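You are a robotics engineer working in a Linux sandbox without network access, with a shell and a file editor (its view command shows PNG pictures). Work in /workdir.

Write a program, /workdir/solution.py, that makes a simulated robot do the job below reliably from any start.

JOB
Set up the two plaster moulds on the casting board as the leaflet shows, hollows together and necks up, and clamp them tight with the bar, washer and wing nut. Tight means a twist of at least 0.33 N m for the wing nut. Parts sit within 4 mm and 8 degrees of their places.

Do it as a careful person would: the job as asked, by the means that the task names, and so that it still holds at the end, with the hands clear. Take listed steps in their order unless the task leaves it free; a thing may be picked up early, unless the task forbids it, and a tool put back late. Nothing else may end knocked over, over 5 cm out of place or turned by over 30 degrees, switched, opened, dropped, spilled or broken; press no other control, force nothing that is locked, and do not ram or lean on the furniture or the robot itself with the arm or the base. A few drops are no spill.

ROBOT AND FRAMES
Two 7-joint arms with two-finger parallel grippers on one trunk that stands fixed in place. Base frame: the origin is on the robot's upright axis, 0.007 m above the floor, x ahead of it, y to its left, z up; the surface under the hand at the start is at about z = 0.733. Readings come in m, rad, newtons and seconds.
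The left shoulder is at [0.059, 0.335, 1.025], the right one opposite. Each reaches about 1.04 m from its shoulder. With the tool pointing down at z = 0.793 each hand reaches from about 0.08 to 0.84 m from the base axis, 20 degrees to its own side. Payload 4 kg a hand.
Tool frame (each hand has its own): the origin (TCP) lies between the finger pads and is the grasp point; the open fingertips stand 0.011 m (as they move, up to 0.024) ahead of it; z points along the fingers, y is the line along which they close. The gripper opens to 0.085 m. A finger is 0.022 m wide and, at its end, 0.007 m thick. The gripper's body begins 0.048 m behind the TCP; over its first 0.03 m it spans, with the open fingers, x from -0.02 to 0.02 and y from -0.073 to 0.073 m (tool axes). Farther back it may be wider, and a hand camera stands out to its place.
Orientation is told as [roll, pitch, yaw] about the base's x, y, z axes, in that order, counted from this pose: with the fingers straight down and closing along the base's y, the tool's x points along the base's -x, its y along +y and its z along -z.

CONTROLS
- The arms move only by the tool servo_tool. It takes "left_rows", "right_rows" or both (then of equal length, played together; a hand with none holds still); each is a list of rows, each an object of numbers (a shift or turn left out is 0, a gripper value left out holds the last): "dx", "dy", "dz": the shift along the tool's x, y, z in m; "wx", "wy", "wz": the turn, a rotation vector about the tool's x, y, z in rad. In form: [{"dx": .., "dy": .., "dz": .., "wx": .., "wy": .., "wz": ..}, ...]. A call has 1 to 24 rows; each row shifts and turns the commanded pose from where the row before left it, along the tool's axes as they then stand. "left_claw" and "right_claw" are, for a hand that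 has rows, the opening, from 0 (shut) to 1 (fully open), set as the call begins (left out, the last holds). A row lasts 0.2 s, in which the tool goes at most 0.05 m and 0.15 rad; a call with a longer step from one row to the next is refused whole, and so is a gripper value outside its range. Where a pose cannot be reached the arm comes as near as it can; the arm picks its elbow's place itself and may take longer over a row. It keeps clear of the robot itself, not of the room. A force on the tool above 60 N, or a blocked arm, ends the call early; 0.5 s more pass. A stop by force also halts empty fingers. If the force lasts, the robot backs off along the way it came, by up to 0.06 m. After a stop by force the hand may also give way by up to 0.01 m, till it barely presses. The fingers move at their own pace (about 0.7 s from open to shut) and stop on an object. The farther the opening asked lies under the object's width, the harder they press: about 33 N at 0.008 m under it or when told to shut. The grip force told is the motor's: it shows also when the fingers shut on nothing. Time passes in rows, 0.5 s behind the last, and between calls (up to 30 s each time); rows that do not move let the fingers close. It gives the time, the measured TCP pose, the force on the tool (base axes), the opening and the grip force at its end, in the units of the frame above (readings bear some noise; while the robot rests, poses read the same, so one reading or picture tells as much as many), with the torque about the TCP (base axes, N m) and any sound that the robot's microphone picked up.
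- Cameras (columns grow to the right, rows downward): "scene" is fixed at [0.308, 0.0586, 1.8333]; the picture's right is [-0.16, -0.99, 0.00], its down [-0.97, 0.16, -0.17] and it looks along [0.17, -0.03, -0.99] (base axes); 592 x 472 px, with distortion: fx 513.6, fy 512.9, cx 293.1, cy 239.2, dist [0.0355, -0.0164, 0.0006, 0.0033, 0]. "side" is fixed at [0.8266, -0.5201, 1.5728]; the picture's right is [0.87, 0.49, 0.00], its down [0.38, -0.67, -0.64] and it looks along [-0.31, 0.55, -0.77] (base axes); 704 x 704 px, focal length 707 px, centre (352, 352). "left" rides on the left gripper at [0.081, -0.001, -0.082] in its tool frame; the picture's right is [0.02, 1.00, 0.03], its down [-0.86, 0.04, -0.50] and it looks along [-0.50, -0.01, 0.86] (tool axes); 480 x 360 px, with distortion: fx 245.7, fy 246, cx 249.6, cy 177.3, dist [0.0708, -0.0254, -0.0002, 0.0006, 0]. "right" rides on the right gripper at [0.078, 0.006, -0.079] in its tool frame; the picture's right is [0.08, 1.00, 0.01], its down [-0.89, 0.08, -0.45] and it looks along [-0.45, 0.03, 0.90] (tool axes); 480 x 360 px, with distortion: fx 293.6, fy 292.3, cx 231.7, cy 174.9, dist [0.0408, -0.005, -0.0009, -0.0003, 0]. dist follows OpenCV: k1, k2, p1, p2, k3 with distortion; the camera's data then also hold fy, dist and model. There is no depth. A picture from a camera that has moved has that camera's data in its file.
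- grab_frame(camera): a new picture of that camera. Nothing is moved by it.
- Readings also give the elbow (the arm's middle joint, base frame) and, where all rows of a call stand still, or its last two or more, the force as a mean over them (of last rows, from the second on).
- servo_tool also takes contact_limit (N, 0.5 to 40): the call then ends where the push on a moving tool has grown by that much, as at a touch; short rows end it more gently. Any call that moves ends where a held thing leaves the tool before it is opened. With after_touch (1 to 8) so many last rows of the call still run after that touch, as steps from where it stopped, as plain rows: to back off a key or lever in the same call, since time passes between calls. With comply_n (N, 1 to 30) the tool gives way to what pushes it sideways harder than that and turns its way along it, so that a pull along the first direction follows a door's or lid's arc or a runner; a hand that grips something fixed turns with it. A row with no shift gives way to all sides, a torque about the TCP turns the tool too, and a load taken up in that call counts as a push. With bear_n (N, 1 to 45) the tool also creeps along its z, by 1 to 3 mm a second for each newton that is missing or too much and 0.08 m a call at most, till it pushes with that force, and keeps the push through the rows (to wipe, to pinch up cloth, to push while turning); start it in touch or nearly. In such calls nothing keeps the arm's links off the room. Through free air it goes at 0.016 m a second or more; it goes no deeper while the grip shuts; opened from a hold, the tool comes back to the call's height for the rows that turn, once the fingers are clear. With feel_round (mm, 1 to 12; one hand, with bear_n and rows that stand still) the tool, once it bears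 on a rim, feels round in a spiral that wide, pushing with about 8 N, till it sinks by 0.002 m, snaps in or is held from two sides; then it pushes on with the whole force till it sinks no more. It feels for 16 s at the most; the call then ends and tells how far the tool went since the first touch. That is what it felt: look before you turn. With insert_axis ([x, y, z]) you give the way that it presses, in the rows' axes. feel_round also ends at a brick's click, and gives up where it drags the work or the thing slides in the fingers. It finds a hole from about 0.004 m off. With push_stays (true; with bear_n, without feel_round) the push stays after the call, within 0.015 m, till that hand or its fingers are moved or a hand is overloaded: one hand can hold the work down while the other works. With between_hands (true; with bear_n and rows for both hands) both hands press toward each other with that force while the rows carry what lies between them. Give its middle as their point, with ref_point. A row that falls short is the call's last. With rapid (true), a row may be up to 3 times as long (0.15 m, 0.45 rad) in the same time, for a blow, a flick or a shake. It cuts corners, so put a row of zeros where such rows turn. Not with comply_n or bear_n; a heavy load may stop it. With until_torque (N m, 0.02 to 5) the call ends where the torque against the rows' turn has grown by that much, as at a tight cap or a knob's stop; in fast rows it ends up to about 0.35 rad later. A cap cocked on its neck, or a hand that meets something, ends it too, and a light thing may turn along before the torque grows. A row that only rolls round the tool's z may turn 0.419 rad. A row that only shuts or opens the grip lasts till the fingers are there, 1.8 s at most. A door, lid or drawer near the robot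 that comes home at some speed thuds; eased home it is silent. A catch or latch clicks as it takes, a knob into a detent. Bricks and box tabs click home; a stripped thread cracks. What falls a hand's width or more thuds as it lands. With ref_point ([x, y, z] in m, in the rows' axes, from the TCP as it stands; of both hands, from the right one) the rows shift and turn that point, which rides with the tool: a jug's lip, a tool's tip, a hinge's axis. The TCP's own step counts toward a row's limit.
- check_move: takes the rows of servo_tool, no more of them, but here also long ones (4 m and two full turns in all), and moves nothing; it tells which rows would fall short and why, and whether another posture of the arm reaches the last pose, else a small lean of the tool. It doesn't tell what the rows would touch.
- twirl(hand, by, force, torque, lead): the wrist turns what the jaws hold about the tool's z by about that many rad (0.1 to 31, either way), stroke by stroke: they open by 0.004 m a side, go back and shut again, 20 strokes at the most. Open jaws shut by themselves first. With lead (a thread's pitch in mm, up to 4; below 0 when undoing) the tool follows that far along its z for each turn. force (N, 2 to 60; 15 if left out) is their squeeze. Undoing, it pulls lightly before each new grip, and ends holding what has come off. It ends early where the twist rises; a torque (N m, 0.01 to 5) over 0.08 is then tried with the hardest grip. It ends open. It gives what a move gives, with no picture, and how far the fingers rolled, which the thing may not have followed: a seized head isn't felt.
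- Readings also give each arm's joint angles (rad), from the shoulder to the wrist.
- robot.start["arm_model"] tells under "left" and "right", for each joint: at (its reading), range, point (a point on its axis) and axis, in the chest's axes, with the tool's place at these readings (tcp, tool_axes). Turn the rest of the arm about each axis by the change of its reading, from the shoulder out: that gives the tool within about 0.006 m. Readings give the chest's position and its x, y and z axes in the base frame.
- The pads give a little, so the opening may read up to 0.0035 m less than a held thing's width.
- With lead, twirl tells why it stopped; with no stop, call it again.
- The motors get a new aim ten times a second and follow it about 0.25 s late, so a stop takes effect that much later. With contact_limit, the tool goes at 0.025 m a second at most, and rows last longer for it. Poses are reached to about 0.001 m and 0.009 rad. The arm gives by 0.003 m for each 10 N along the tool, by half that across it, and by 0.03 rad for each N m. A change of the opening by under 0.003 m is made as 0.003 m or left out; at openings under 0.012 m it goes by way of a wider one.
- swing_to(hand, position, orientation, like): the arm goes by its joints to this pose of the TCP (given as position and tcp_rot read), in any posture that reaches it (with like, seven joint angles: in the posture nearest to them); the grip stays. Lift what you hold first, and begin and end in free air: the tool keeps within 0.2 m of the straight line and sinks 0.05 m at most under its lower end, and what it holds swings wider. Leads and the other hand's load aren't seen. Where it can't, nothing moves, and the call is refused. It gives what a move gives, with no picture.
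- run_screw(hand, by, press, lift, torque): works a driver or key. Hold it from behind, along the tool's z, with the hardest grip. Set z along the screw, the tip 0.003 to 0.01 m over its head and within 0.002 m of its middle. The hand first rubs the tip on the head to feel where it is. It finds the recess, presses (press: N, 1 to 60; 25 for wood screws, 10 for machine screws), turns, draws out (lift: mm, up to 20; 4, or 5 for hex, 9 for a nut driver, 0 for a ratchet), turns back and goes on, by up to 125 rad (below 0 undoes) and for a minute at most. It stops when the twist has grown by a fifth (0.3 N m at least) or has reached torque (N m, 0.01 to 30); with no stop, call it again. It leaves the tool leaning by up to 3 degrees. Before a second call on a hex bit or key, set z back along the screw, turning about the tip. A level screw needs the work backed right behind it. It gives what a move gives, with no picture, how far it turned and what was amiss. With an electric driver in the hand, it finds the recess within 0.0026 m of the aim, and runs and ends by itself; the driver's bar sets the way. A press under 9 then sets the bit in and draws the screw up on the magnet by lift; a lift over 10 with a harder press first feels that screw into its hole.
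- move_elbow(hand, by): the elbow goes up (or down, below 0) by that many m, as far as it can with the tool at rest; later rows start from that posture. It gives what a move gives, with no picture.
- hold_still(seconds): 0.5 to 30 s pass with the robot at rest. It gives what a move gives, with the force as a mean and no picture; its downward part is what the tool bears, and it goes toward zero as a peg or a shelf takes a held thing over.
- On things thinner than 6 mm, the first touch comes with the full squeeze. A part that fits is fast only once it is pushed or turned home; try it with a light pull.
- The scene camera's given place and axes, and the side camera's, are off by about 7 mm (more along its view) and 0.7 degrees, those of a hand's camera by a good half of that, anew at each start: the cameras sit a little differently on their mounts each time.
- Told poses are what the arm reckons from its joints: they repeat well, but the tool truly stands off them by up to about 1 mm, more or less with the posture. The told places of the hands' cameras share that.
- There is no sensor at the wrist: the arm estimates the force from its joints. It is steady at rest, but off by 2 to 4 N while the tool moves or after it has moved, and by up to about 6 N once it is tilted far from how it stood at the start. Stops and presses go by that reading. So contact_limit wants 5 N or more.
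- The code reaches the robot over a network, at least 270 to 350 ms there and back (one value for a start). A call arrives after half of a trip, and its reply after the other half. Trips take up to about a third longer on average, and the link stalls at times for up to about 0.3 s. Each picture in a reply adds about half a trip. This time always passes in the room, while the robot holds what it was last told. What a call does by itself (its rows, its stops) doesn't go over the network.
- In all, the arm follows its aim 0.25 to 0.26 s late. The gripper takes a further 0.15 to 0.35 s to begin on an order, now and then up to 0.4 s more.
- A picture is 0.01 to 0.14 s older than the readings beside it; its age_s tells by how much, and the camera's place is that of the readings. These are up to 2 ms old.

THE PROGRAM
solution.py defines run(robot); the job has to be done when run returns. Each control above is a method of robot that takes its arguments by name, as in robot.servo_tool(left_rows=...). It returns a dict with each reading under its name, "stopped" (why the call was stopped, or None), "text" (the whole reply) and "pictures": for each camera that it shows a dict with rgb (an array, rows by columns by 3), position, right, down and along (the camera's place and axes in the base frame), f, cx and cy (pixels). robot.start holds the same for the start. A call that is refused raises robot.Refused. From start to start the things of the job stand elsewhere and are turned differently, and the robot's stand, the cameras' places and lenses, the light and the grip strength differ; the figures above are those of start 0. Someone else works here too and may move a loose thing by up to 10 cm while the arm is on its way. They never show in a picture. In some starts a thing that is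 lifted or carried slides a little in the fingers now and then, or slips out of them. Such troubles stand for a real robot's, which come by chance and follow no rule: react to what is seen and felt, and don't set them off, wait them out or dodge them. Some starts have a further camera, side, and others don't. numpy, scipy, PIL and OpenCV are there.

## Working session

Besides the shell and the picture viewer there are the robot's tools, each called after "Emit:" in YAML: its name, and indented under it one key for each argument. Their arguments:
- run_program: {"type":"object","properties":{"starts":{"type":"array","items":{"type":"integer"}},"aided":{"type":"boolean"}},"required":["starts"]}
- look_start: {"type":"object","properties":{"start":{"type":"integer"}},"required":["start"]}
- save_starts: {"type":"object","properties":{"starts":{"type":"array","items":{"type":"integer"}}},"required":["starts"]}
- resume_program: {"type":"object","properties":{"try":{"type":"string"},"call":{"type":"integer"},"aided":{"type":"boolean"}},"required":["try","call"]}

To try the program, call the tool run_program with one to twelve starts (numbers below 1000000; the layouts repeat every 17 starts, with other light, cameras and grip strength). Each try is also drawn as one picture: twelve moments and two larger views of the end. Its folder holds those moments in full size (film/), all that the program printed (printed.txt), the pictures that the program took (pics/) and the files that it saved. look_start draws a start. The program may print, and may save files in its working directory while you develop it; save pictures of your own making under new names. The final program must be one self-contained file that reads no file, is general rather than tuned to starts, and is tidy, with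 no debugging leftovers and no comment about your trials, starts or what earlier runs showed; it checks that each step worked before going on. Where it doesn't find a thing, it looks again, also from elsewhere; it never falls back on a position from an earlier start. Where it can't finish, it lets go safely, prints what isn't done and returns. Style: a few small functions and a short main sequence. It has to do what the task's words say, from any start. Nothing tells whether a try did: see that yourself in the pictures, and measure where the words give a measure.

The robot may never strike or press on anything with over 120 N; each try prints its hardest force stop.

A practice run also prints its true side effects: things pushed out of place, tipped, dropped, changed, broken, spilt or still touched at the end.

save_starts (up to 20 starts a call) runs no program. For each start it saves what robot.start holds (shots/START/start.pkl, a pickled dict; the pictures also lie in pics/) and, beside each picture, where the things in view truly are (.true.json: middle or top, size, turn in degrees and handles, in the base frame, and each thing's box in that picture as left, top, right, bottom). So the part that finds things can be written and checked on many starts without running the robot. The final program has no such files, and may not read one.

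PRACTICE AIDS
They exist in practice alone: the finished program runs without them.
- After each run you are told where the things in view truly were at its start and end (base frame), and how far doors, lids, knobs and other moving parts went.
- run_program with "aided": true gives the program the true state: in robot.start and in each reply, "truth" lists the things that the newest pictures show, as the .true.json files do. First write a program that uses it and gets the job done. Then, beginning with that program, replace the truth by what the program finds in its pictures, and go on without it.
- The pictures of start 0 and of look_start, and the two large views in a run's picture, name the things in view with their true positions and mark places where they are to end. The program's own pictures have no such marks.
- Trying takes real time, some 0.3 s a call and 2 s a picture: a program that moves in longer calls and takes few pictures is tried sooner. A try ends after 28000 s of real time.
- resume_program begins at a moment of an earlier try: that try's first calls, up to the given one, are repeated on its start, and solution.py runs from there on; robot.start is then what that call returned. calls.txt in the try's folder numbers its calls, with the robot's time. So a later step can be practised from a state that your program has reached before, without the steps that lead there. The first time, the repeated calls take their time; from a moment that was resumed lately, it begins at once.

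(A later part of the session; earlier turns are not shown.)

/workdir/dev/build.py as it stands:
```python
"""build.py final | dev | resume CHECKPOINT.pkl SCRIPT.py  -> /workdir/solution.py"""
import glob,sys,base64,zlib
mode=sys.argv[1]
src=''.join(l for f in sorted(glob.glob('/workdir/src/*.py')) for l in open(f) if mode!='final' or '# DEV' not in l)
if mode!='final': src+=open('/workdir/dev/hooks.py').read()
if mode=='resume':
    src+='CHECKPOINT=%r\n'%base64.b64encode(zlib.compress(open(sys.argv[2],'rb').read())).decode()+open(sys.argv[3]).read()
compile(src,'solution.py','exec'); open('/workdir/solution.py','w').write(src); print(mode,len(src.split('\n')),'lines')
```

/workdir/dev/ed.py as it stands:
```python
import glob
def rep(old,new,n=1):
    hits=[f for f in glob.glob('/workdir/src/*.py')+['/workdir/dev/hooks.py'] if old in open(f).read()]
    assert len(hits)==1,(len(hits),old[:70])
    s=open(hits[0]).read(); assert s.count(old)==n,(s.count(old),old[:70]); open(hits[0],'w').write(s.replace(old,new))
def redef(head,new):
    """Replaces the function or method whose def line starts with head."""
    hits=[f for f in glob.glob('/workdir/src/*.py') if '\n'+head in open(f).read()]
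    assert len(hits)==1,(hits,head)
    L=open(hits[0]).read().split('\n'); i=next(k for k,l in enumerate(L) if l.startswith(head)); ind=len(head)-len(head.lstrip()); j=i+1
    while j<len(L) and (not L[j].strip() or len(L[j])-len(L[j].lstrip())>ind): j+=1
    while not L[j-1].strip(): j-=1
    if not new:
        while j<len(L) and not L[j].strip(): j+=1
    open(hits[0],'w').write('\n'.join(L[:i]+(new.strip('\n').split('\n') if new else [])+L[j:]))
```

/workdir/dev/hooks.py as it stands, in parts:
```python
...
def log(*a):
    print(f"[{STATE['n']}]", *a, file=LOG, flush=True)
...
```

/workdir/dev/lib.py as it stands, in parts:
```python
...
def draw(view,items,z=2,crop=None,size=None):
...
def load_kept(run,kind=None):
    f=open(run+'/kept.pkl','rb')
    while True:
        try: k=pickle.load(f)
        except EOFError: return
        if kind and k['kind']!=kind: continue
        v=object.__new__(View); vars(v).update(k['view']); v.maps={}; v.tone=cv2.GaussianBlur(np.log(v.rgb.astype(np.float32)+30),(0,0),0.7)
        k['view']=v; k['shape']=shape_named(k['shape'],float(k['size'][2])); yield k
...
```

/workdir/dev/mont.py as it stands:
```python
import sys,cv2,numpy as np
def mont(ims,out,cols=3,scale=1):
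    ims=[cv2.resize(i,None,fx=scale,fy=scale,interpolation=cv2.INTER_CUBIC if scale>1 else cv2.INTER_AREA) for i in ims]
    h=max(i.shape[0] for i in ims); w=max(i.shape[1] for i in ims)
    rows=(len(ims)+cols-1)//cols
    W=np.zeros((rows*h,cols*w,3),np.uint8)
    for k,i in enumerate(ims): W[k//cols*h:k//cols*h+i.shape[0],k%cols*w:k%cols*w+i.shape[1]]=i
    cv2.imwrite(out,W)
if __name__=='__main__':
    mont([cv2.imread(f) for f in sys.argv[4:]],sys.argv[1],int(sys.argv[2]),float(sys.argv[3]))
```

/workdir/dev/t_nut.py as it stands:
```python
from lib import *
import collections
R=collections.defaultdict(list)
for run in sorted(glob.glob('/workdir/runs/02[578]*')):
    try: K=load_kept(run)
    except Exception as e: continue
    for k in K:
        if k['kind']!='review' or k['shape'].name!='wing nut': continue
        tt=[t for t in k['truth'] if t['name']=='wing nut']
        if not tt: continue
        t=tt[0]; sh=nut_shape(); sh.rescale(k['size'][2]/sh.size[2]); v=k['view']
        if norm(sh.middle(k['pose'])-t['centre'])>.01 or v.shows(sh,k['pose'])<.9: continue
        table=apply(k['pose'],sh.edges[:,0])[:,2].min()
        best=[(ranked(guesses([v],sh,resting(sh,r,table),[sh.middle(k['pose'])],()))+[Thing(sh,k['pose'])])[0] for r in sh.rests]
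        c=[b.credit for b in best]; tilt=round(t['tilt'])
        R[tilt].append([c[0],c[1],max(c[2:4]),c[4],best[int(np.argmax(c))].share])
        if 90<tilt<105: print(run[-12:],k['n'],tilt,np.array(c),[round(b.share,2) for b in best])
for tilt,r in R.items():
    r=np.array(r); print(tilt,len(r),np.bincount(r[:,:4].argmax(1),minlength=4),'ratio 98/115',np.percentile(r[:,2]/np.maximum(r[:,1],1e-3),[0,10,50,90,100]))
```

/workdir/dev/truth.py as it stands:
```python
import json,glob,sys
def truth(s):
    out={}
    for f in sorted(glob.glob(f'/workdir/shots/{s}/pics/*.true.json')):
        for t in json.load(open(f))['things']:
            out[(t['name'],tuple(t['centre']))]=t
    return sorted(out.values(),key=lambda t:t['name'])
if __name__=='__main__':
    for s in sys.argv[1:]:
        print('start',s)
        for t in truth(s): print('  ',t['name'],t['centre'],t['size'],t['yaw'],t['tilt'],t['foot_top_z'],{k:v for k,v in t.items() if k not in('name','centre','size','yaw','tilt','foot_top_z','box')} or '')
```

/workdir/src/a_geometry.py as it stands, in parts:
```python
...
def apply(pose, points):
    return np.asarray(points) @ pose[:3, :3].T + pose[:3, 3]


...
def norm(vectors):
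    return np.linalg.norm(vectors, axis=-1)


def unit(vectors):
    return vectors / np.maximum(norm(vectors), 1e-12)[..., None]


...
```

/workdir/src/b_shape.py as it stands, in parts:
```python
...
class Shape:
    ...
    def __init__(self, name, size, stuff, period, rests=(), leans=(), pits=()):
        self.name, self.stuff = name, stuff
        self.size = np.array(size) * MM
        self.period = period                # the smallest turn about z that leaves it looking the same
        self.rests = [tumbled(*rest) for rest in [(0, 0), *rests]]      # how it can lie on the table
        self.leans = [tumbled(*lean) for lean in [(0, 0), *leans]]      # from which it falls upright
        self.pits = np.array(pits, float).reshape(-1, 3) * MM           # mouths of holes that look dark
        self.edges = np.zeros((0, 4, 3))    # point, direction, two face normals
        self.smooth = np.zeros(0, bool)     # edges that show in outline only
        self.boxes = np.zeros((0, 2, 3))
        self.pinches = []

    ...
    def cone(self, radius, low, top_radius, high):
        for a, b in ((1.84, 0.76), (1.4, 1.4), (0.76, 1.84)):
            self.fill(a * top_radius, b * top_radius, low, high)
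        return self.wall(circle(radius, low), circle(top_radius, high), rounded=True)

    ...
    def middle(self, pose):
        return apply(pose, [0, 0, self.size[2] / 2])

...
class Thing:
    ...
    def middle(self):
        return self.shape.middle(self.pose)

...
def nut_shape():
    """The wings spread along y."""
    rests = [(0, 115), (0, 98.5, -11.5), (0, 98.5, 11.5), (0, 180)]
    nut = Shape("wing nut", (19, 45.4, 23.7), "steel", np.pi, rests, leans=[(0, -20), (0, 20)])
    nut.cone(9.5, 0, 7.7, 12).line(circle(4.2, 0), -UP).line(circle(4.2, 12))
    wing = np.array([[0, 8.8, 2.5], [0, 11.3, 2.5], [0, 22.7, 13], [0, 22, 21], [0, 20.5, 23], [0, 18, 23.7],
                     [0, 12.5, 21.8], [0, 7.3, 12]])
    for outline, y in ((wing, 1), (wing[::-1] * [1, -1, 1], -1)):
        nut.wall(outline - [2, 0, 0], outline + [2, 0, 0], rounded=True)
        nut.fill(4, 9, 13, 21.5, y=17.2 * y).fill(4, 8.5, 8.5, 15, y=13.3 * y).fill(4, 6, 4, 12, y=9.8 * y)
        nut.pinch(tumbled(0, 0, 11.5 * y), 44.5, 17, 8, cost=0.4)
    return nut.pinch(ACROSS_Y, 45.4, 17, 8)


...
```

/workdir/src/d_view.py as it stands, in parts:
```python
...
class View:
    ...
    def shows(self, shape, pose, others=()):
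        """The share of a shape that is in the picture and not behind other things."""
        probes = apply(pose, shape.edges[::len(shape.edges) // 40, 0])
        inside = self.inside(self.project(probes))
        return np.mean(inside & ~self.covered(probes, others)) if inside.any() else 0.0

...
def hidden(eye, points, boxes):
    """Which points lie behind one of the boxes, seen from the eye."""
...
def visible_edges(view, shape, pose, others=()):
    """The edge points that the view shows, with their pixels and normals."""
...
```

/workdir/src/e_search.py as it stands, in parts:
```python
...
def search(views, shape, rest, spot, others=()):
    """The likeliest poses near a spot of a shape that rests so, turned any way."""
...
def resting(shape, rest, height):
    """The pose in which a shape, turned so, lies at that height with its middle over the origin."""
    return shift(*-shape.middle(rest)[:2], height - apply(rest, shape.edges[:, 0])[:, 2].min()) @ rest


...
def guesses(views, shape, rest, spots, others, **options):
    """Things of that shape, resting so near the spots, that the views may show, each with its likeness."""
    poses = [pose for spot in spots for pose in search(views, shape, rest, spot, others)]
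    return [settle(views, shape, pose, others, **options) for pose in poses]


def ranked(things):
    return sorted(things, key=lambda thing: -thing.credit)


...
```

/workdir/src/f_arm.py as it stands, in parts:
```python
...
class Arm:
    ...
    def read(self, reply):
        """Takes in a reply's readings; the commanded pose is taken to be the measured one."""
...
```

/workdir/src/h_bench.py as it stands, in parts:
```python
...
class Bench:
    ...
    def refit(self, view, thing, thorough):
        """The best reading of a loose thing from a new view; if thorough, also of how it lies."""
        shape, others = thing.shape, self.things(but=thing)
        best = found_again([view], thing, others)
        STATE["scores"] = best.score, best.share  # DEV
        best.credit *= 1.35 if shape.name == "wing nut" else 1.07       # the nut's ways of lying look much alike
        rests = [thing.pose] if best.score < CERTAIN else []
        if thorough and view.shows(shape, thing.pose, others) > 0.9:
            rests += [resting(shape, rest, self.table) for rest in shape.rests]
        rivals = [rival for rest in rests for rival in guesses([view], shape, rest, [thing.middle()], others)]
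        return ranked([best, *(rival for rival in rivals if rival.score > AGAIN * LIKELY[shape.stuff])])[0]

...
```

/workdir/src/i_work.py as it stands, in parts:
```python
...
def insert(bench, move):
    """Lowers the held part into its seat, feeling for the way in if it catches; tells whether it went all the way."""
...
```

```bash
cd /workdir && export OMP_NUM_THREADS=1 OPENBLAS_NUM_THREADS=1 && python3 dev/mont.py /tmp/m.png 3 0.55 runs/027_start133/o346_review.jpg runs/027_start133/o374_review.jpg runs/027_start133/o401_review.jpg runs/027_start133/o428_review.jpg runs/028_start145/o339_review.jpg runs/028_start152/o330_review.jpg; grep -E "^\[(34[2-6]|37[0-4]|39[7-9]|401|42[4-8])\]" runs/027_start133/log.txt | cut -c1-150;  grep -E "^\[(33[5-9])\]" runs/028_start145/log.txt | cut -c1-150; grep -E "^\[(32[6-9]|330)\]" runs/028_start152/log.txt | cut -c1-150
```

```text
[342]    review wing nut 0.79 (0.79 0.63) moved 2.0 err [ 0.   0.1 -0.9] yaw 4.2 tilt 98.5/98
[344]    review wing nut 0.70 (0.70 0.49) moved 3.6 err [-0.7 -0.4 -1. ] yaw 10.6 tilt 98.5/98
[346]    review wing nut 0.29 (0.12 0.39) moved 4.9 err [-1.2 -1.1 -0.7] yaw 1.0 tilt 98.5/98
[370]    review wing nut 0.81 (0.81 0.63) moved 2.5 err [ 0.1  0.2 -0.2] yaw 4.9 tilt 98.5/98
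[372]    review wing nut 0.73 (0.73 0.50) moved 1.7 err [ 0.   0.1 -0.3] yaw 8.5 tilt 98.5/98
[374]    review wing nut 0.32 (0.32 0.40) moved 3.8 err [ 0.1 -0.   0.1] yaw 0.5 tilt 98.5/98
[397]    review wing nut 0.84 (0.84 0.67) moved 2.7 err [0.3 0.4 0.1] yaw 4.9 tilt 98.5/98
[399]    review wing nut 0.74 (0.73 0.45) moved 2.2 err [ 0.2  0.1 -0.7] yaw 8.1 tilt 98.5/98
[401]    review wing nut 0.29 (0.29 0.34) moved 3.9 err [-1.3 -0.5 -0.6] yaw 2.6 tilt 98.5/98
[424]    review wing nut 0.78 (0.78 0.66) moved 1.3 err [-0.2  0.7 -0.5] yaw -1.5 tilt 98.5/98
[426]    review wing nut 0.79 (0.79 0.57) moved 1.1 err [-0.7  0.3 -0.5] yaw -0.4 tilt 98.5/98
[428]    review wing nut 0.79 (0.79 0.42) moved 0.3 err [-0.8  0.2 -0.6] yaw -0.8 tilt 98.5/98
[337]    review wing nut 0.75 (0.75 0.52) moved 3.4 err [-0.9 -0.1  0.5] yaw -3.7 tilt 98.5/98
[339]    review wing nut 0.32 (0.32 0.42) moved 2.9 err [0.8 0.7 0.4] yaw -1.3 tilt 98.5/98
[328]    review wing nut 0.63 (0.63 0.43) moved 1.9 err [ 1.1  0.7 -0.9] yaw -4.6 tilt 98.5/98
[330]    review wing nut 0.29 (0.29 0.39) moved 2.5 err [ 1.3  0.6 -1. ] yaw 0.9 tilt 98.5/98
```

View /tmp/m.png

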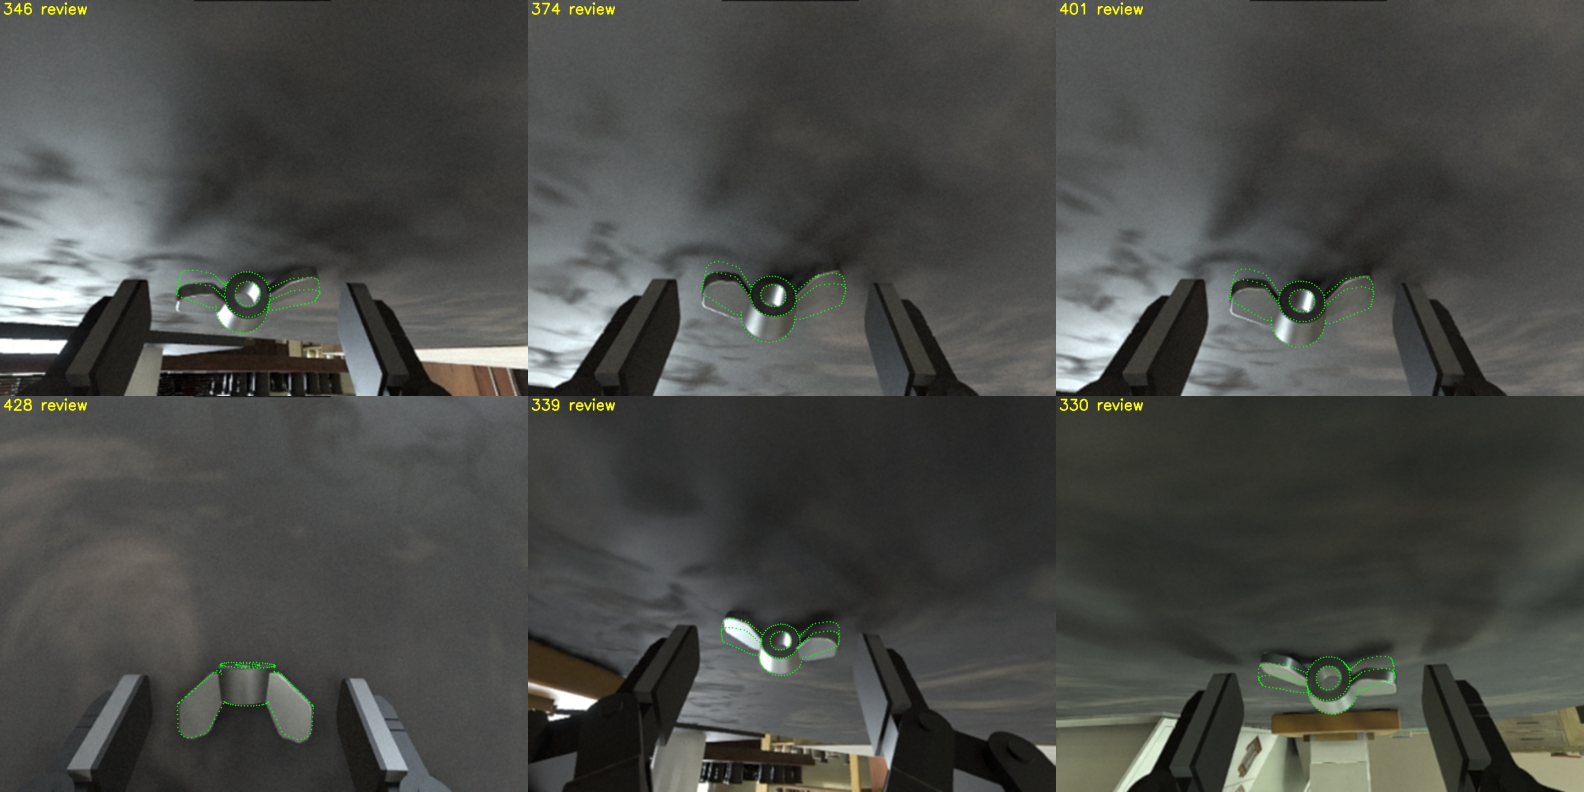

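```bash
cd /workdir && export OMP_NUM_THREADS=1 OPENBLAS_NUM_THREADS=1 && sed -i "s/if 90<tilt<105: print.*/if tilt>105 and max(c[2:])>1.15*c[1] and max(c)>10: print(run[-12:],k['n'],tilt,np.array(c),np.array([b.share for b in best]), 'camdown %.2f'%v.pose[2,2], 'h %.0f'%((v.tool[2,3]-table)*1000))/" dev/t_nut.py && time python3 dev/t_nut.py
```

```text
025_start122 317 115 [11.77 65.91 83.44 79.06  9.08] [0.39 0.65 0.69 0.67 0.35] camdown -0.93 h 223
025_start123 280 115 [ 8.98 60.62 72.85 74.26  9.62] [0.33 0.64 0.67 0.67 0.35] camdown -0.91 h 222
025_start123 282 115 [12.09 55.38 66.88 67.92 12.72] [0.35 0.6  0.62 0.61 0.37] camdown -0.99 h 123
025_start123 289 115 [ 9.59 46.96 51.42 61.23  9.04] [0.32 0.55 0.54 0.6  0.32] camdown -0.96 h 121
025_start128 264 115 [11.66 60.76 76.9  72.07 10.71] [0.37 0.63 0.68 0.64 0.36] camdown -0.93 h 229
025_start128 272 115 [10.81 54.49 72.02 69.81 11.84] [0.35 0.6  0.65 0.64 0.36] camdown -0.94 h 229
025_start132 309 115 [14.24 78.11 90.34 85.23 11.44] [0.4  0.71 0.72 0.7  0.37] camdown -0.90 h 244
027_start131 263 115 [ 7.05 28.43 29.93 33.64  2.93] [0.26 0.47 0.42 0.45 0.17] camdown -0.86 h 24
027_start133 321 115 [13.3  62.06 71.8  68.34 12.02] [0.36 0.63 0.66 0.62 0.37] camdown -0.92 h 238
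027_start135 501 115 [12.25 40.19 57.13 57.52 10.45] [0.36 0.55 0.6  0.6  0.36] camdown -0.89 h 237
027_start137 317 115 [14.01 55.47 77.14 76.46 10.97] [0.38 0.63 0.68 0.68 0.36] camdown -0.91 h 216
027_start137 319 115 [14.67 59.37 76.21 70.98 10.36] [0.37 0.61 0.67 0.64 0.35] camdown -0.99 h 121
027_start138 393 115 [15.97 68.73 76.48 84.73 19.17] [0.39 0.67 0.68 0.71 0.45] camdown -0.96 h 218
027_start138 395 115 [12.1  51.05 60.92 59.39 13.12] [0.35 0.56 0.61 0.6  0.36] camdown -0.96 h 121
027_start140 253 115 [11.49 54.52 66.9  74.68 12.2 ] [0.35 0.6  0.62 0.67 0.38] camdown -0.93 h 222
027_start140 255 115 [ 7.85 52.24 53.69 66.88 12.13] [0.3  0.57 0.55 0.63 0.37] camdown -1.00 h 120
027_start142 256 115 [ 5.44  7.17  8.31 10.25  1.25] [0.34 0.31 0.36 0.34 0.25] camdown -0.43 h 25
028_start145 286 115 [ 9.72 51.01 73.64 66.78 11.47] [0.34 0.59 0.64 0.62 0.37] camdown -0.90 h 229
028_start146 255 115 [ 7.79 42.23 63.68 56.2   7.95] [0.33 0.54 0.64 0.59 0.34] camdown -0.89 h 239
028_start146 258 115 [10.12 67.16 81.08 80.13  8.01] [0.36 0.67 0.71 0.7  0.31] camdown -0.90 h 240
028_start150 257 115 [ 11.61  82.71 101.26  99.22  13.01] [0.35 0.74 0.78 0.79 0.38] camdown -0.92 h 238
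028_start152 258 115 [11.83 59.24 68.46 72.73 16.05] [0.36 0.63 0.64 0.66 0.42] camdown -0.88 h 235
115 164 [  0 125  38   1] ratio 98/115 [0.1  0.32 0.64 1.23 2.62]
0 101 [101   0   0   0] ratio 98/115 [0.42 0.63 0.98 1.46 3.55]
98 34 [ 0  2 32  0] ratio 98/115 [0.55 1.36 2.33 3.68 5.06]
real	1m53.216s
user	1m46.302s
sys	0m1.532s
```

```bash
cd /workdir && export OMP_NUM_THREADS=1 OPENBLAS_NUM_THREADS=1 && cat > /tmp/v.py <<'E'
import sys; sys.path.insert(0,'/workdir/dev')
from lib import *
rows=[]
for run,n in (('028_start146',255),('028_start145',286),('027_start137',319),('027_start140',255),('025_start123',289)):
    k=[k for k in load_kept('/workdir/runs/'+run,'review') if k['n']==n][0]; sh=k['shape']; v=k['view']; table=apply(k['pose'],sh.edges[:,0])[:,2].min()
    best=[(ranked(guesses([v],sh,resting(sh,r,table),[sh.middle(k['pose'])],())))[0] for r in sh.rests[1:4]]
    best=[best[0],ranked(best[1:])[0]]
    p=visible_edges(v,sh,best[0].pose)[1]; c=(p.max(0)+p.min(0))/2; r=int((p.max(0)-p.min(0)).max()+12)
    raw=cv2.resize(cv2.getRectSubPix(np.ascontiguousarray(v.rgb[:,:,::-1]),(r,r),tuple(c)),(300,300),interpolation=cv2.INTER_CUBIC)
    rows.append(np.vstack([raw]+[draw(v,[(sh,b.pose)],z=8,crop=12,size=300) for b in best]))
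cv2.imwrite('/tmp/m.png',np.hstack(rows))
E
python3 /tmp/v.py
```

```text
(no output)
```

View /tmp/m.png

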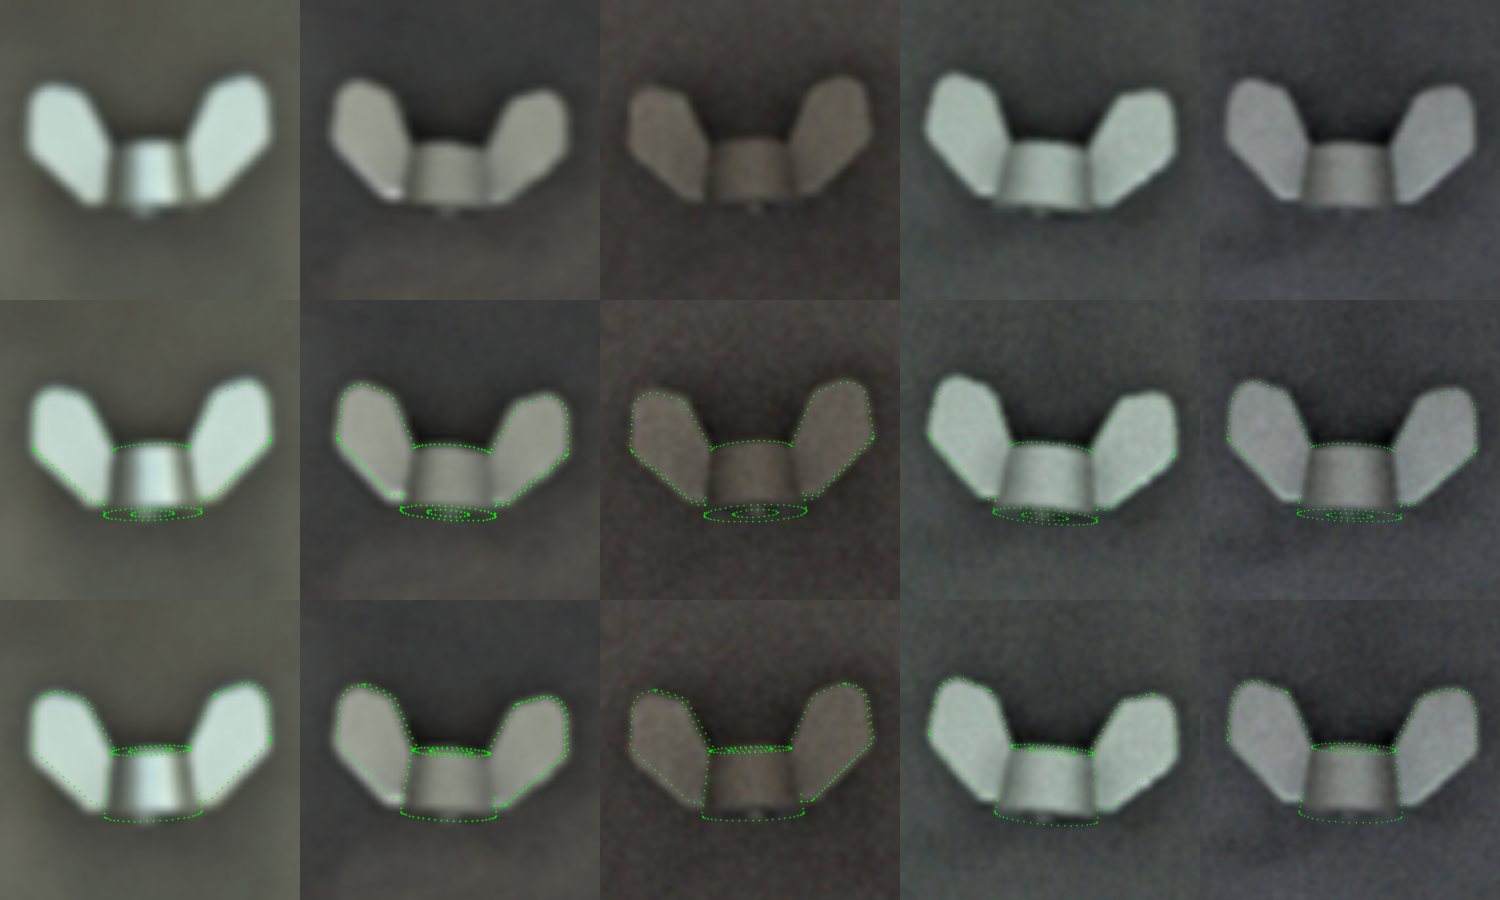

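```bash
cd /workdir && export OMP_NUM_THREADS=1 OPENBLAS_NUM_THREADS=1 && cat > dev/t_nut.py <<'E'
exec(open('/workdir/dev/lib.py').read())
import collections
G=float(sys.argv[1])
def facing_edges(shape, eye, every=1):
    edges, smooth = shape.edges[::every], shape.smooth[::every]
    facing = np.einsum("nkj,nj->nk", edges[:, 2:], unit(eye - edges[:, 0]))
    edges = edges[np.where(smooth, facing.prod(1) < 0, facing.max(1) > G)]
    return edges[~hidden(eye, edges[:, 0], shape.boxes), :2]
R=collections.defaultdict(list)
for run in sorted(glob.glob('/workdir/runs/02[578]*')):
    for k in load_kept(run,'review'):
        if k['shape'].name!='wing nut': continue
        tt=[t for t in k['truth'] if t['name']=='wing nut']
        if not tt: continue
        t=tt[0]; sh=k['shape']; v=k['view']
        if norm(sh.middle(k['pose'])-t['centre'])>.01 or v.shows(sh,k['pose'])<.9: continue
        table=apply(k['pose'],sh.edges[:,0])[:,2].min()
        best=[(ranked(guesses([v],sh,resting(sh,r,table),[sh.middle(k['pose'])],()))+[Thing(sh,k['pose'])])[0] for r in sh.rests]
        best=[best[0],best[1],ranked(best[2:4])[0],best[4]]
        c=[b.credit for b in best]; tilt=round(t['tilt']); i={0:0,115:1,98:2}[tilt]
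        if max(b.score for b in best)>.39: R[tilt].append([c[i]/max(np.delete(c,i)),best[i].score,best[i].share])
for tilt,r in R.items():
    r=np.array(r); print(G,tilt,len(r),'wins',(r[:,0]>1).sum(),*[np.percentile(r[:,j],[0,3,10,50]) for j in range(3)])
E
(python3 dev/t_nut.py 0 > /tmp/a.txt; python3 dev/t_nut.py 0.3 >> /tmp/a.txt) & python3 dev/t_nut.py 0.15;  python3 dev/t_nut.py 0.22; wait; cat /tmp/a.txt
```

```text
0.15 115 154 wins 150 [0.93 1.03 1.11 1.9 ] [0.4  0.43 0.52 0.8 ] [0.48 0.53 0.57 0.65]
0.15 0 101 wins 101 [1.38 2.18 2.75 5.06] [0.58 0.67 0.7  0.77] [0.48 0.55 0.58 0.66]
0.15 98 31 wins 31 [1.19 1.29 1.75 2.46] [0.41 0.45 0.74 0.8 ] [0.24 0.25 0.55 0.64]
0.22 115 157 wins 156 [0.91 1.07 1.16 1.81] [0.4  0.43 0.51 0.8 ] [0.45 0.53 0.57 0.66]
0.22 0 101 wins 101 [1.24 2.04 2.66 5.32] [0.6  0.66 0.7  0.77] [0.44 0.55 0.58 0.67]
0.22 98 31 wins 30 [0.95 1.46 1.65 2.34] [0.38 0.42 0.74 0.82] [0.24 0.27 0.56 0.67]
0.0 115 144 wins 112 [0.66 0.72 0.82 1.58] [0.4  0.42 0.69 0.78] [0.27 0.31 0.53 0.63]
0.0 0 101 wins 101 [1.22 1.57 2.21 4.7 ] [0.62 0.66 0.69 0.78] [0.44 0.53 0.58 0.66]
0.0 98 31 wins 30 [0.55 1.4  1.69 2.46] [0.46 0.48 0.71 0.8 ] [0.21 0.25 0.51 0.64]
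0.3 115 152 wins 149 [0.49 1.05 1.24 1.71] [0.3  0.41 0.55 0.81] [0.23 0.51 0.56 0.68]
0.3 0 101 wins 101 [1.33 1.76 2.37 5.18] [0.63 0.7  0.73 0.78] [0.48 0.56 0.58 0.7 ]
0.3 98 33 wins 31 [0.65 0.8  1.89 2.7 ] [0.26 0.37 0.44 0.83] [0.21 0.24 0.53 0.67]
```

```bash
cd /workdir && export OMP_NUM_THREADS=1 OPENBLAS_NUM_THREADS=1 && python3 - <<'E'
exec(open('dev/ed.py').read())
redef('def facing_edges(','''
def facing_edges(shape, eye, every=1):
    """The edge points of a shape, with their directions, that show from an eye in its own frame."""
    edges, smooth = shape.edges[::every], shape.smooth[::every]
    facing = np.einsum("nkj,nj->nk", edges[:, 2:], unit(eye - edges[:, 0]))
    edges = edges[np.where(smooth, (facing > 0).sum(1) == 1, facing.max(1) > shape.glancing)]
    return edges[~hidden(eye, edges[:, 0], shape.boxes), :2]
''')
rep('''        self.boxes = np.zeros((0, 2, 3))
''','''        self.glancing = 0.0                 # the angle below which a face shows as a single edge
        self.boxes = np.zeros((0, 2, 3))
''')
rep('''    nut.cone(9.5, 0, 7.7, 12)''','''    nut.glancing = 0.2
    nut.cone(9.5, 0, 7.7, 12)''')
rep('''        best.credit *= 1.35 if shape.name == "wing nut" else 1.07       # the nut's ways of lying look much alike
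''','''        best.credit *= 1.1
''')
E
python3 dev/build.py dev; awk 'length>120' src/*.py | grep -v DEV
```

```text
dev 1696 lines
```

Emit:
run_program:
  starts: [154,155,156,157,158,159]
  aided: true

```text
start 154: the program ran to its end; ended at 1016 s after 421 calls; force stops 0; side effects: none; picture: runs/029_start154/film.png
truly, at the start (base frame, m): casting board middle [0.556, 0.094, 0.831], turned -94.0 degrees; mould foot middle [0.567, 0.399, 0.761], turned -141.0 degrees; mould collar middle [0.494, 0.275, 0.765], turned -109.0 degrees; mould half middle [0.388, 0.243, 0.789], turned 48.0 degrees; mould half middle [0.691, 0.181, 0.789], turned 142.0 degrees; mould foot middle [0.744, -0.179, 0.761], turned -155.0 degrees; mould collar middle [0.514, -0.248, 0.765], turned -64.0 degrees; mould half middle [0.41, -0.086, 0.789], turned -8.0 degrees; mould half middle [0.528, -0.081, 0.789], turned -172.0 degrees; clamp bar middle [0.43, 0.083, 0.756], turned -97.0 degrees; thrust washer middle [0.707, 0.015, 0.753], turned 77.0 degrees; wing nut middle [0.74, -0.05, 0.756], turned -121.0 degrees
truly, at the end (base frame, m): casting board middle [0.557, 0.095, 0.831], turned -94.0 degrees; mould foot middle [0.553, 0.033, 0.78], turned -94.0 degrees; mould collar middle [0.56, 0.156, 0.869], turned -93.0 degrees; mould half middle [0.56, 0.138, 0.822], turned -93.0 degrees; mould half middle [0.562, 0.173, 0.823], turned 87.0 degrees; mould foot middle [0.561, 0.155, 0.78], turned -93.0 degrees; mould collar middle [0.553, 0.033, 0.869], turned -94.0 degrees; mould half middle [0.554, 0.051, 0.822], turned 86.0 degrees; mould half middle [0.552, 0.015, 0.822], turned -94.0 degrees; clamp bar middle [0.557, 0.096, 0.884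], turned -94.0 degrees; thrust washer middle [0.557, 0.094, 0.894], turned 164.0 degrees; wing nut middle [0.557, 0.095, 0.909], turned -79.0 degrees
Done: both moulds are set up and clamped tight.

start 155: the program ran to its end; ended at 672 s after 269 calls; force stops 0; side effects: none; picture: runs/029_start155/film.png
truly, at the start (base frame, m): casting board middle [0.572, 0.028, 0.82], turned -90.0 degrees; mould foot middle [0.376, 0.239, 0.75], turned 90.0 degrees; mould collar middle [0.475, 0.254, 0.754], turned -122.0 degrees; mould half middle [0.344, 0.337, 0.778], turned 6.0 degrees; mould half middle [0.669, 0.33, 0.778], turned -142.0 degrees; mould foot middle [0.534, -0.208, 0.75], turned 158.0 degrees; mould collar middle [0.584, -0.311, 0.754], turned 41.0 degrees; mould half middle [0.458, -0.183, 0.778], turned 168.0 degrees; mould half middle [0.664, -0.19, 0.778], turned -106.0 degrees; clamp bar middle [0.43, 0.06, 0.744], turned -94.0 degrees; thrust washer middle [0.674, 0.012, 0.742], turned -166.0 degrees; wing nut middle [0.728, 0.059, 0.744], turned 56.0 degrees
truly, at the end (base frame, m): casting board middle [0.573, 0.027, 0.82], turned -90.0 degrees; mould foot middle [0.573, 0.088, 0.769], turned -90.0 degrees; mould collar middle [0.573, -0.035, 0.859], turned -90.0 degrees; mould half middle [0.572, 0.07, 0.812], turned -90.0 degrees; mould half middle [0.572, 0.105, 0.812], turned 90.0 degrees; mould foot middle [0.572, -0.035, 0.769], turned 90.0 degrees; mould collar middle [0.572, 0.087, 0.859], turned 90.0 degrees; mould half middle [0.573, -0.053, 0.812], turned -90.0 degrees; mould half middle [0.573, -0.018, 0.812], turned 89.0 degrees; clamp bar middle [0.478, 0.124, 0.744], turned -94.0 degrees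; thrust washer middle [0.674, 0.012, 0.742], turned -166.0 degrees; wing nut middle [0.728, 0.059, 0.744], turned 56.0 degrees
Not done, as a clamp bar can't be brought into its place. Still to do: clamp bar, washer, wing nut, tightening.

start 156: the program ran to its end; ended at 1543 s after 596 calls; force stops 0; side effects: none; picture: runs/029_start156/film.png
truly, at the start (base frame, m): casting board middle [0.529, -0.079, 0.822], turned -91.0 degrees; mould foot middle [0.553, 0.176, 0.75], turned -4.0 degrees; mould collar middle [0.404, 0.391, 0.754], turned 165.0 degrees; mould half middle [0.695, -0.049, 0.778], turned 180.0 degrees; mould half middle [0.612, 0.284, 0.778], turned -49.0 degrees; mould foot middle [0.402, -0.341, 0.75], turned 93.0 degrees; mould collar middle [0.385, -0.172, 0.754], turned -35.0 degrees; mould half middle [0.426, 0.094, 0.778], turned -129.0 degrees; mould half middle [0.64, -0.186, 0.778], turned -129.0 degrees; clamp bar middle [0.355, 0.092, 0.744], turned -82.0 degrees; thrust washer middle [0.697, 0.05, 0.741], turned 40.0 degrees; wing nut middle [0.563, -0.369, 0.744], turned 153.0 degrees; leaflet middle [0.843, -0.069, 0.87], turned -92.0 degrees
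truly, at the end (base frame, m): casting board middle [0.528, -0.078, 0.822], turned -91.0 degrees; mould foot middle [0.527, -0.143, 0.769], turned -91.0 degrees; mould collar middle [0.529, -0.014, 0.863], turned 89.0 degrees; mould half middle [0.528, -0.033, 0.814], turned -91.0 degrees; mould half middle [0.527, -0.162, 0.813], turned -91.0 degrees; mould foot middle [0.528, -0.015, 0.769], turned 89.0 degrees; mould collar middle [0.527, -0.143, 0.862], turned -91.0 degrees; mould half middle [0.527, -0.125, 0.813], turned 89.0 degrees; mould half middle [0.529, 0.004, 0.814], turned 89.0 degrees; clamp bar middle [0.528, -0.077, 0.878], turned -91.0 degrees; thrust washer middle [0.528, -0.078, 0.889], turned 107.0 degrees; wing nut middle [0.528, -0.078, 0.904], turned -54.0 degrees
Done: both moulds are set up and clamped tight.

start 157: the program ran to its end; ended at 1033 s after 428 calls; force stops 0; side effects: none; picture: runs/029_start157/film.png
truly, at the start (base frame, m): casting board middle [0.511, -0.024, 0.817], turned -79.0 degrees; mould foot middle [0.399, 0.314, 0.745], turned 155.0 degrees; mould collar middle [0.533, 0.302, 0.749], turned -13.0 degrees; mould half middle [0.483, 0.217, 0.773], turned 37.0 degrees; mould half middle [0.685, -0.002, 0.773], turned -95.0 degrees; mould foot middle [0.502, -0.36, 0.745], turned -30.0 degrees; mould collar middle [0.402, -0.394, 0.749], turned 105.0 degrees; mould half middle [0.446, -0.246, 0.773], turned 12.0 degrees; mould half middle [0.556, -0.224, 0.773], turned 174.0 degrees; clamp bar middle [0.35, -0.028, 0.739], turned 85.0 degrees; thrust washer middle [0.458, 0.153, 0.736], turned 80.0 degrees; wing nut middle [0.64, 0.083, 0.739], turned 67.0 degrees; leaflet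 middle [0.849, -0.097, 0.865], turned -91.0 degrees
truly, at the end (base frame, m): casting board middle [0.511, -0.024, 0.817], turned -79.0 degrees; mould foot middle [0.523, -0.087, 0.764], turned 101.0 degrees; mould collar middle [0.497, 0.04, 0.857], turned -79.0 degrees; mould half middle [0.52, -0.07, 0.809], turned 101.0 degrees; mould half middle [0.527, -0.106, 0.809], turned -79.0 degrees; mould foot middle [0.498, 0.039, 0.764], turned -79.0 degrees; mould collar middle [0.523, -0.087, 0.857], turned 101.0 degrees; mould half middle [0.501, 0.022, 0.808], turned -78.0 degrees; mould half middle [0.494, 0.058, 0.808], turned 102.0 degrees; clamp bar middle [0.51, -0.023, 0.872], turned 102.0 degrees; thrust washer middle [0.51, -0.024, 0.883], turned -179.0 degrees; wing nut middle [0.511, -0.024, 0.899], turned -179.0 degrees
Done: both moulds are set up and clamped tight.

start 158: the program ran to its end; ended at 1396 s after 535 calls; force stops 0; side effects: none; picture: runs/029_start158/film.png
truly, at the start (base frame, m): casting board middle [0.483, 0.185, 0.819], turned -174.0 degrees; mould foot middle [0.328, 0.347, 0.749], turned 39.0 degrees; mould collar middle [0.569, 0.327, 0.753], turned -7.0 degrees; mould half middle [0.443, 0.06, 0.777], turned -154.0 degrees; mould half middle [0.299, 0.246, 0.777], turned -140.0 degrees; mould foot middle [0.459, -0.173, 0.749], turned -68.0 degrees; mould collar middle [0.495, -0.27, 0.753], turned -26.0 degrees; mould half middle [0.547, -0.142, 0.777], turned -144.0 degrees; mould half middle [0.604, 0.073, 0.777], turned -3.0 degrees; clamp bar middle [0.429, -0.061, 0.743], turned 163.0 degrees; thrust washer middle [0.484, 0.421, 0.741], turned -36.0 degrees; wing nut middle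 [0.503, 0.067, 0.743], turned -90.0 degrees; leaflet middle [0.792, 0.143, 0.87], turned -91.0 degrees
truly, at the end (base frame, m): casting board middle [0.478, 0.183, 0.819], turned -175.0 degrees; mould foot middle [0.416, 0.178, 0.768], turned -175.0 degrees; mould collar middle [0.416, 0.178, 0.858], turned -174.0 degrees; mould half middle [0.557, 0.191, 0.81], turned 5.0 degrees; mould half middle [0.398, 0.176, 0.811], turned -174.0 degrees; mould foot middle [0.539, 0.189, 0.768], turned 5.0 degrees; mould collar middle [0.54, 0.19, 0.857], turned 5.0 degrees; mould half middle [0.433, 0.18, 0.811], turned 6.0 degrees; mould half middle [0.522, 0.188, 0.81], turned -175.0 degrees; clamp bar middle [0.478, 0.184, 0.872], turned 5.0 degrees; thrust washer middle [0.478, 0.183, 0.883], turned -30.0 degrees; wing nut middle [0.478, 0.183, 0.898], turned 9.0 degrees; number twelve tile middle [0.41, -0.835, 0.764], turned -85.0 degrees; number five tile middle [0.411, -0.91, 0.768], turned -86.0 degrees; number thirteen tile middle [0.5, -0.864, 0.764], turned -89.0 degrees
Done: both moulds are set up and clamped tight.

start 159: the program ran to its end; ended at 1118 s after 452 calls; force stops 0; side effects: none; picture: runs/029_start159/film.png
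truly, at the start (base frame, m): casting board middle [0.556, -0.106, 0.824], turned -86.0 degrees; mould foot middle [0.379, 0.123, 0.752], turned 93.0 degrees; mould collar middle [0.664, 0.273, 0.756], turned 171.0 degrees; mould half middle [0.718, -0.011, 0.781], turned -67.0 degrees; mould half middle [0.594, 0.163, 0.781], turned -39.0 degrees; mould foot middle [0.722, -0.164, 0.752], turned 89.0 degrees; mould collar middle [0.356, -0.312, 0.756], turned -138.0 degrees; mould half middle [0.566, -0.452, 0.781], turned 172.0 degrees; mould half middle [0.436, -0.353, 0.781], turned 118.0 degrees; clamp bar middle [0.376, -0.074, 0.746], turned -109.0 degrees; thrust washer middle [0.456, 0.033, 0.744], turned -157.0 degrees; wing nut middle [0.45, -0.085, 0.746], turned -92.0 degrees
truly, at the end (base frame, m): casting board middle [0.557, -0.106, 0.824], turned -86.0 degrees; mould foot middle [0.553, -0.042, 0.771], turned 94.0 degrees; mould collar middle [0.553, -0.043, 0.865], turned 93.0 degrees; mould half middle [0.562, -0.19, 0.816], turned -86.0 degrees; mould half middle [0.554, -0.061, 0.816], turned -87.0 degrees; mould foot middle [0.561, -0.171, 0.771], turned 94.0 degrees; mould collar middle [0.561, -0.172, 0.864], turned 94.0 degrees; mould half middle [0.552, -0.024, 0.816], turned 93.0 degrees; mould half middle [0.56, -0.153, 0.816], turned 94.0 degrees; clamp bar middle [0.556, -0.108, 0.879], turned -86.0 degrees; thrust washer middle [0.556, -0.106, 0.891], turned -63.0 degrees; wing nut middle [0.557, -0.106, 0.906], turned 76.0 degrees
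Done: both moulds are set up and clamped tight.
```

```bash
cd /workdir; tail -22 runs/029_start155/log.txt | cut -c1-160; python3 - <<'E'
import glob,re,collections
for d in sorted(glob.glob('runs/029*/log.txt')):
    name=None; seq=[]; o=''
    for l in open(d):
        if 'MOVE' in l or 'END' in l:
            if len(seq)>1: o+=f' {name} {" ".join(seq)} |'
            seq=[]; m=re.search(r'(foot|half|collar|bar|washer|nut)',l); name=m and m.group(1)
        elif 'over seat' in l: seq.append(re.search(r'seat ([-\d.]+)',l).group(1))
        elif 'FELT' in l: seq.append('F'+re.search(r'FELT ([-\d.]+)',l).group(1))
        elif 'DROPPED' in l: o+=f' DROP({name})'
    print(d[9:17],o)
E
grep -h feel_round runs/029*/trace.txt | sed 's/.*\] *\(.*\[.*\)$/\1/' | cut -c1-260 | head -8
```

```text
[199]    review mould collar 0.88 (0.88 0.82) moved 0.8 err [-0.2  0.3  0.4] yaw 0.5 tilt 0.0/0
[201]    review mould collar 0.85 (0.85 0.74) moved 0.9 err [-0.1  0.9 -0.2] yaw 0.5 tilt 0.0/0
[207]    held mould collar share 0.72 [ 0.7 -0.2  0.2 -2.2 -4.8  1.4]
[207]        err [ 0.3  0.6 -0.3] yaw -0.3 tilt 0.2/0
[207]    track 0.64 err [-0.3 -0.8 -0.7] yaw -0.1 tilt 0.0/0
[210]    held mould collar share 0.73 [-0.7  0.  -0.6 -0.6 -2.6  0.5]
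[210]        err [ 0.2  1.1 -0.9] yaw 0.1 tilt 0.3/0
[210]    track 0.62 err [-0.2 -0.6 -0.7] yaw 0.2 tilt 0.0/0
[213]    over seat -0.5 None
[216]    seated mould collar 0.69 [-0.4  2.  -0.3  0.9  1.3 -2.3] goal err [ 1.8  0.4 -0. ] yaw 0.2 tilt 0.0/0
[216] MOVE clamp bar left seat cost 0.00 from [429.1  59.  762.4] to [572.2  25.9 891.4] tilts [0. 0.] w 40 gap 9 cpu 63
[220]    review clamp bar 0.96 (0.96 0.83) moved 0.4 err [-0.7 -1.1  0.2] yaw 0.4 tilt 0.0/0
[222]    review clamp bar 0.96 (0.96 0.87) moved 0.2 err [-0.6 -0.9  0.2] yaw 0.4 tilt 0.0/0
[224] MOVE clamp bar left seat cost 0.00 from [429.4  59.1 762.5] to [572.2  25.9 891.4] tilts [-0. -0.] w 40 gap 9 cpu 64
[228]    review clamp bar 0.71 (0.10 0.20) moved 74.7 err [-0.5 -7.8  0.2] yaw 0.4 tilt 0.0/0
[247]   found clamp bar [477.8 123.8 744.3] 0.94/0.69 err [-0.2 -0.2  0.3] yaw 0.4 tilt 0.0/0
[247]   found wing nut [727.7  58.6 743.8] 0.67/0.63 err [-0.3 -0.4 -0.2] yaw 0.5 tilt 115.0/115
[247]   found washer [673.3  11.7 741.9] 0.53/0.59 err [-0.7 -0.3 -0.1] yaw 0.0 tilt 0.0/0
[265]   found clamp bar [477.8 123.7 744.4] 0.94/0.72 err [-0.2 -0.3  0.4] yaw 0.4 tilt 0.0/0
[265]   found wing nut [727.1  58.4 744. ] 0.69/0.63 err [-0.9 -0.6  0. ] yaw 0.1 tilt 115.0/115
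[265]   found washer [673.4  11.6 742. ] 0.55/0.61 err [-0.6 -0.4  0. ] yaw 0.0 tilt 0.0/0
[269] END cpu 91
start154  foot 6.0 6.1 F0.0 | bar 7.8 0.0 | washer 20.1 20.1 F-0.6 | nut 6.9 6.9 F-1.2 |
start155  foot 6.8 6.6 F0.0 |
start156  DROP(half) DROP(half) washer 21.8 21.9 F0.0 | DROP(nut) nut 7.9 7.9 F0.0 |
start157  foot 5.6 6.0 F-0.9 | bar 8.3 8.1 F-0.6 | washer 22.9 23.0 F0.0 | nut 7.3 7.4 F-0.8 |
start158  DROP(half) bar 35.3 35.2 F-0.0 | washer 21.0 20.5 F0.1 | nut 7.0 7.0 F1.2 |
start159  washer 22.0 0.3 | nut 7.7 7.7 F-0.2 |
", 'the left tool went since the first touch: [-0.0008, 0.0043, -0.0062]', 'stopped in row 1 (left hand): it sank and bears again, or is held from two sides; the commanded pose is now the measured one']
", 'the left tool went since the first touch: [-0.0004, 0.0006, -0.0207]', 'stopped in row 1 (left hand): it sank and bears again, or is held from two sides; the commanded pose is now the measured one']
", 'the left tool went since the first touch: [-0.0011, 0.0029, -0.0081]', 'stopped in row 1 (left hand): it sank and bears again, or is held from two sides; the commanded pose is now the measured one']
", 'the right tool went since the first touch: [0.0004, 0.001, -0.0061]', 'stopped in row 1 (right hand): it sank and bears again, or is held from two sides; the commanded pose is now the measured one']
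", 'the left tool went since the first touch: [-0.0006, 0.0011, -0.0221]', 'stopped in row 1 (left hand): it sank and bears again, or is held from two sides; the commanded pose is now the measured one']
", 'the left tool went since the first touch: [-0.0035, -0.0002, -0.0078]', 'stopped in row 1 (left hand): it sank and bears again, or is held from two sides; the commanded pose is now the measured one']
", 'the left tool went since the first touch: [-0.002, 0.0031, -0.0065]', 'stopped in row 1 (left hand): it sank and bears again, or is held from two sides; the commanded pose is now the measured one']
", 'the left tool went since the first touch: [-0.002, -0.0005, -0.0001]']
```

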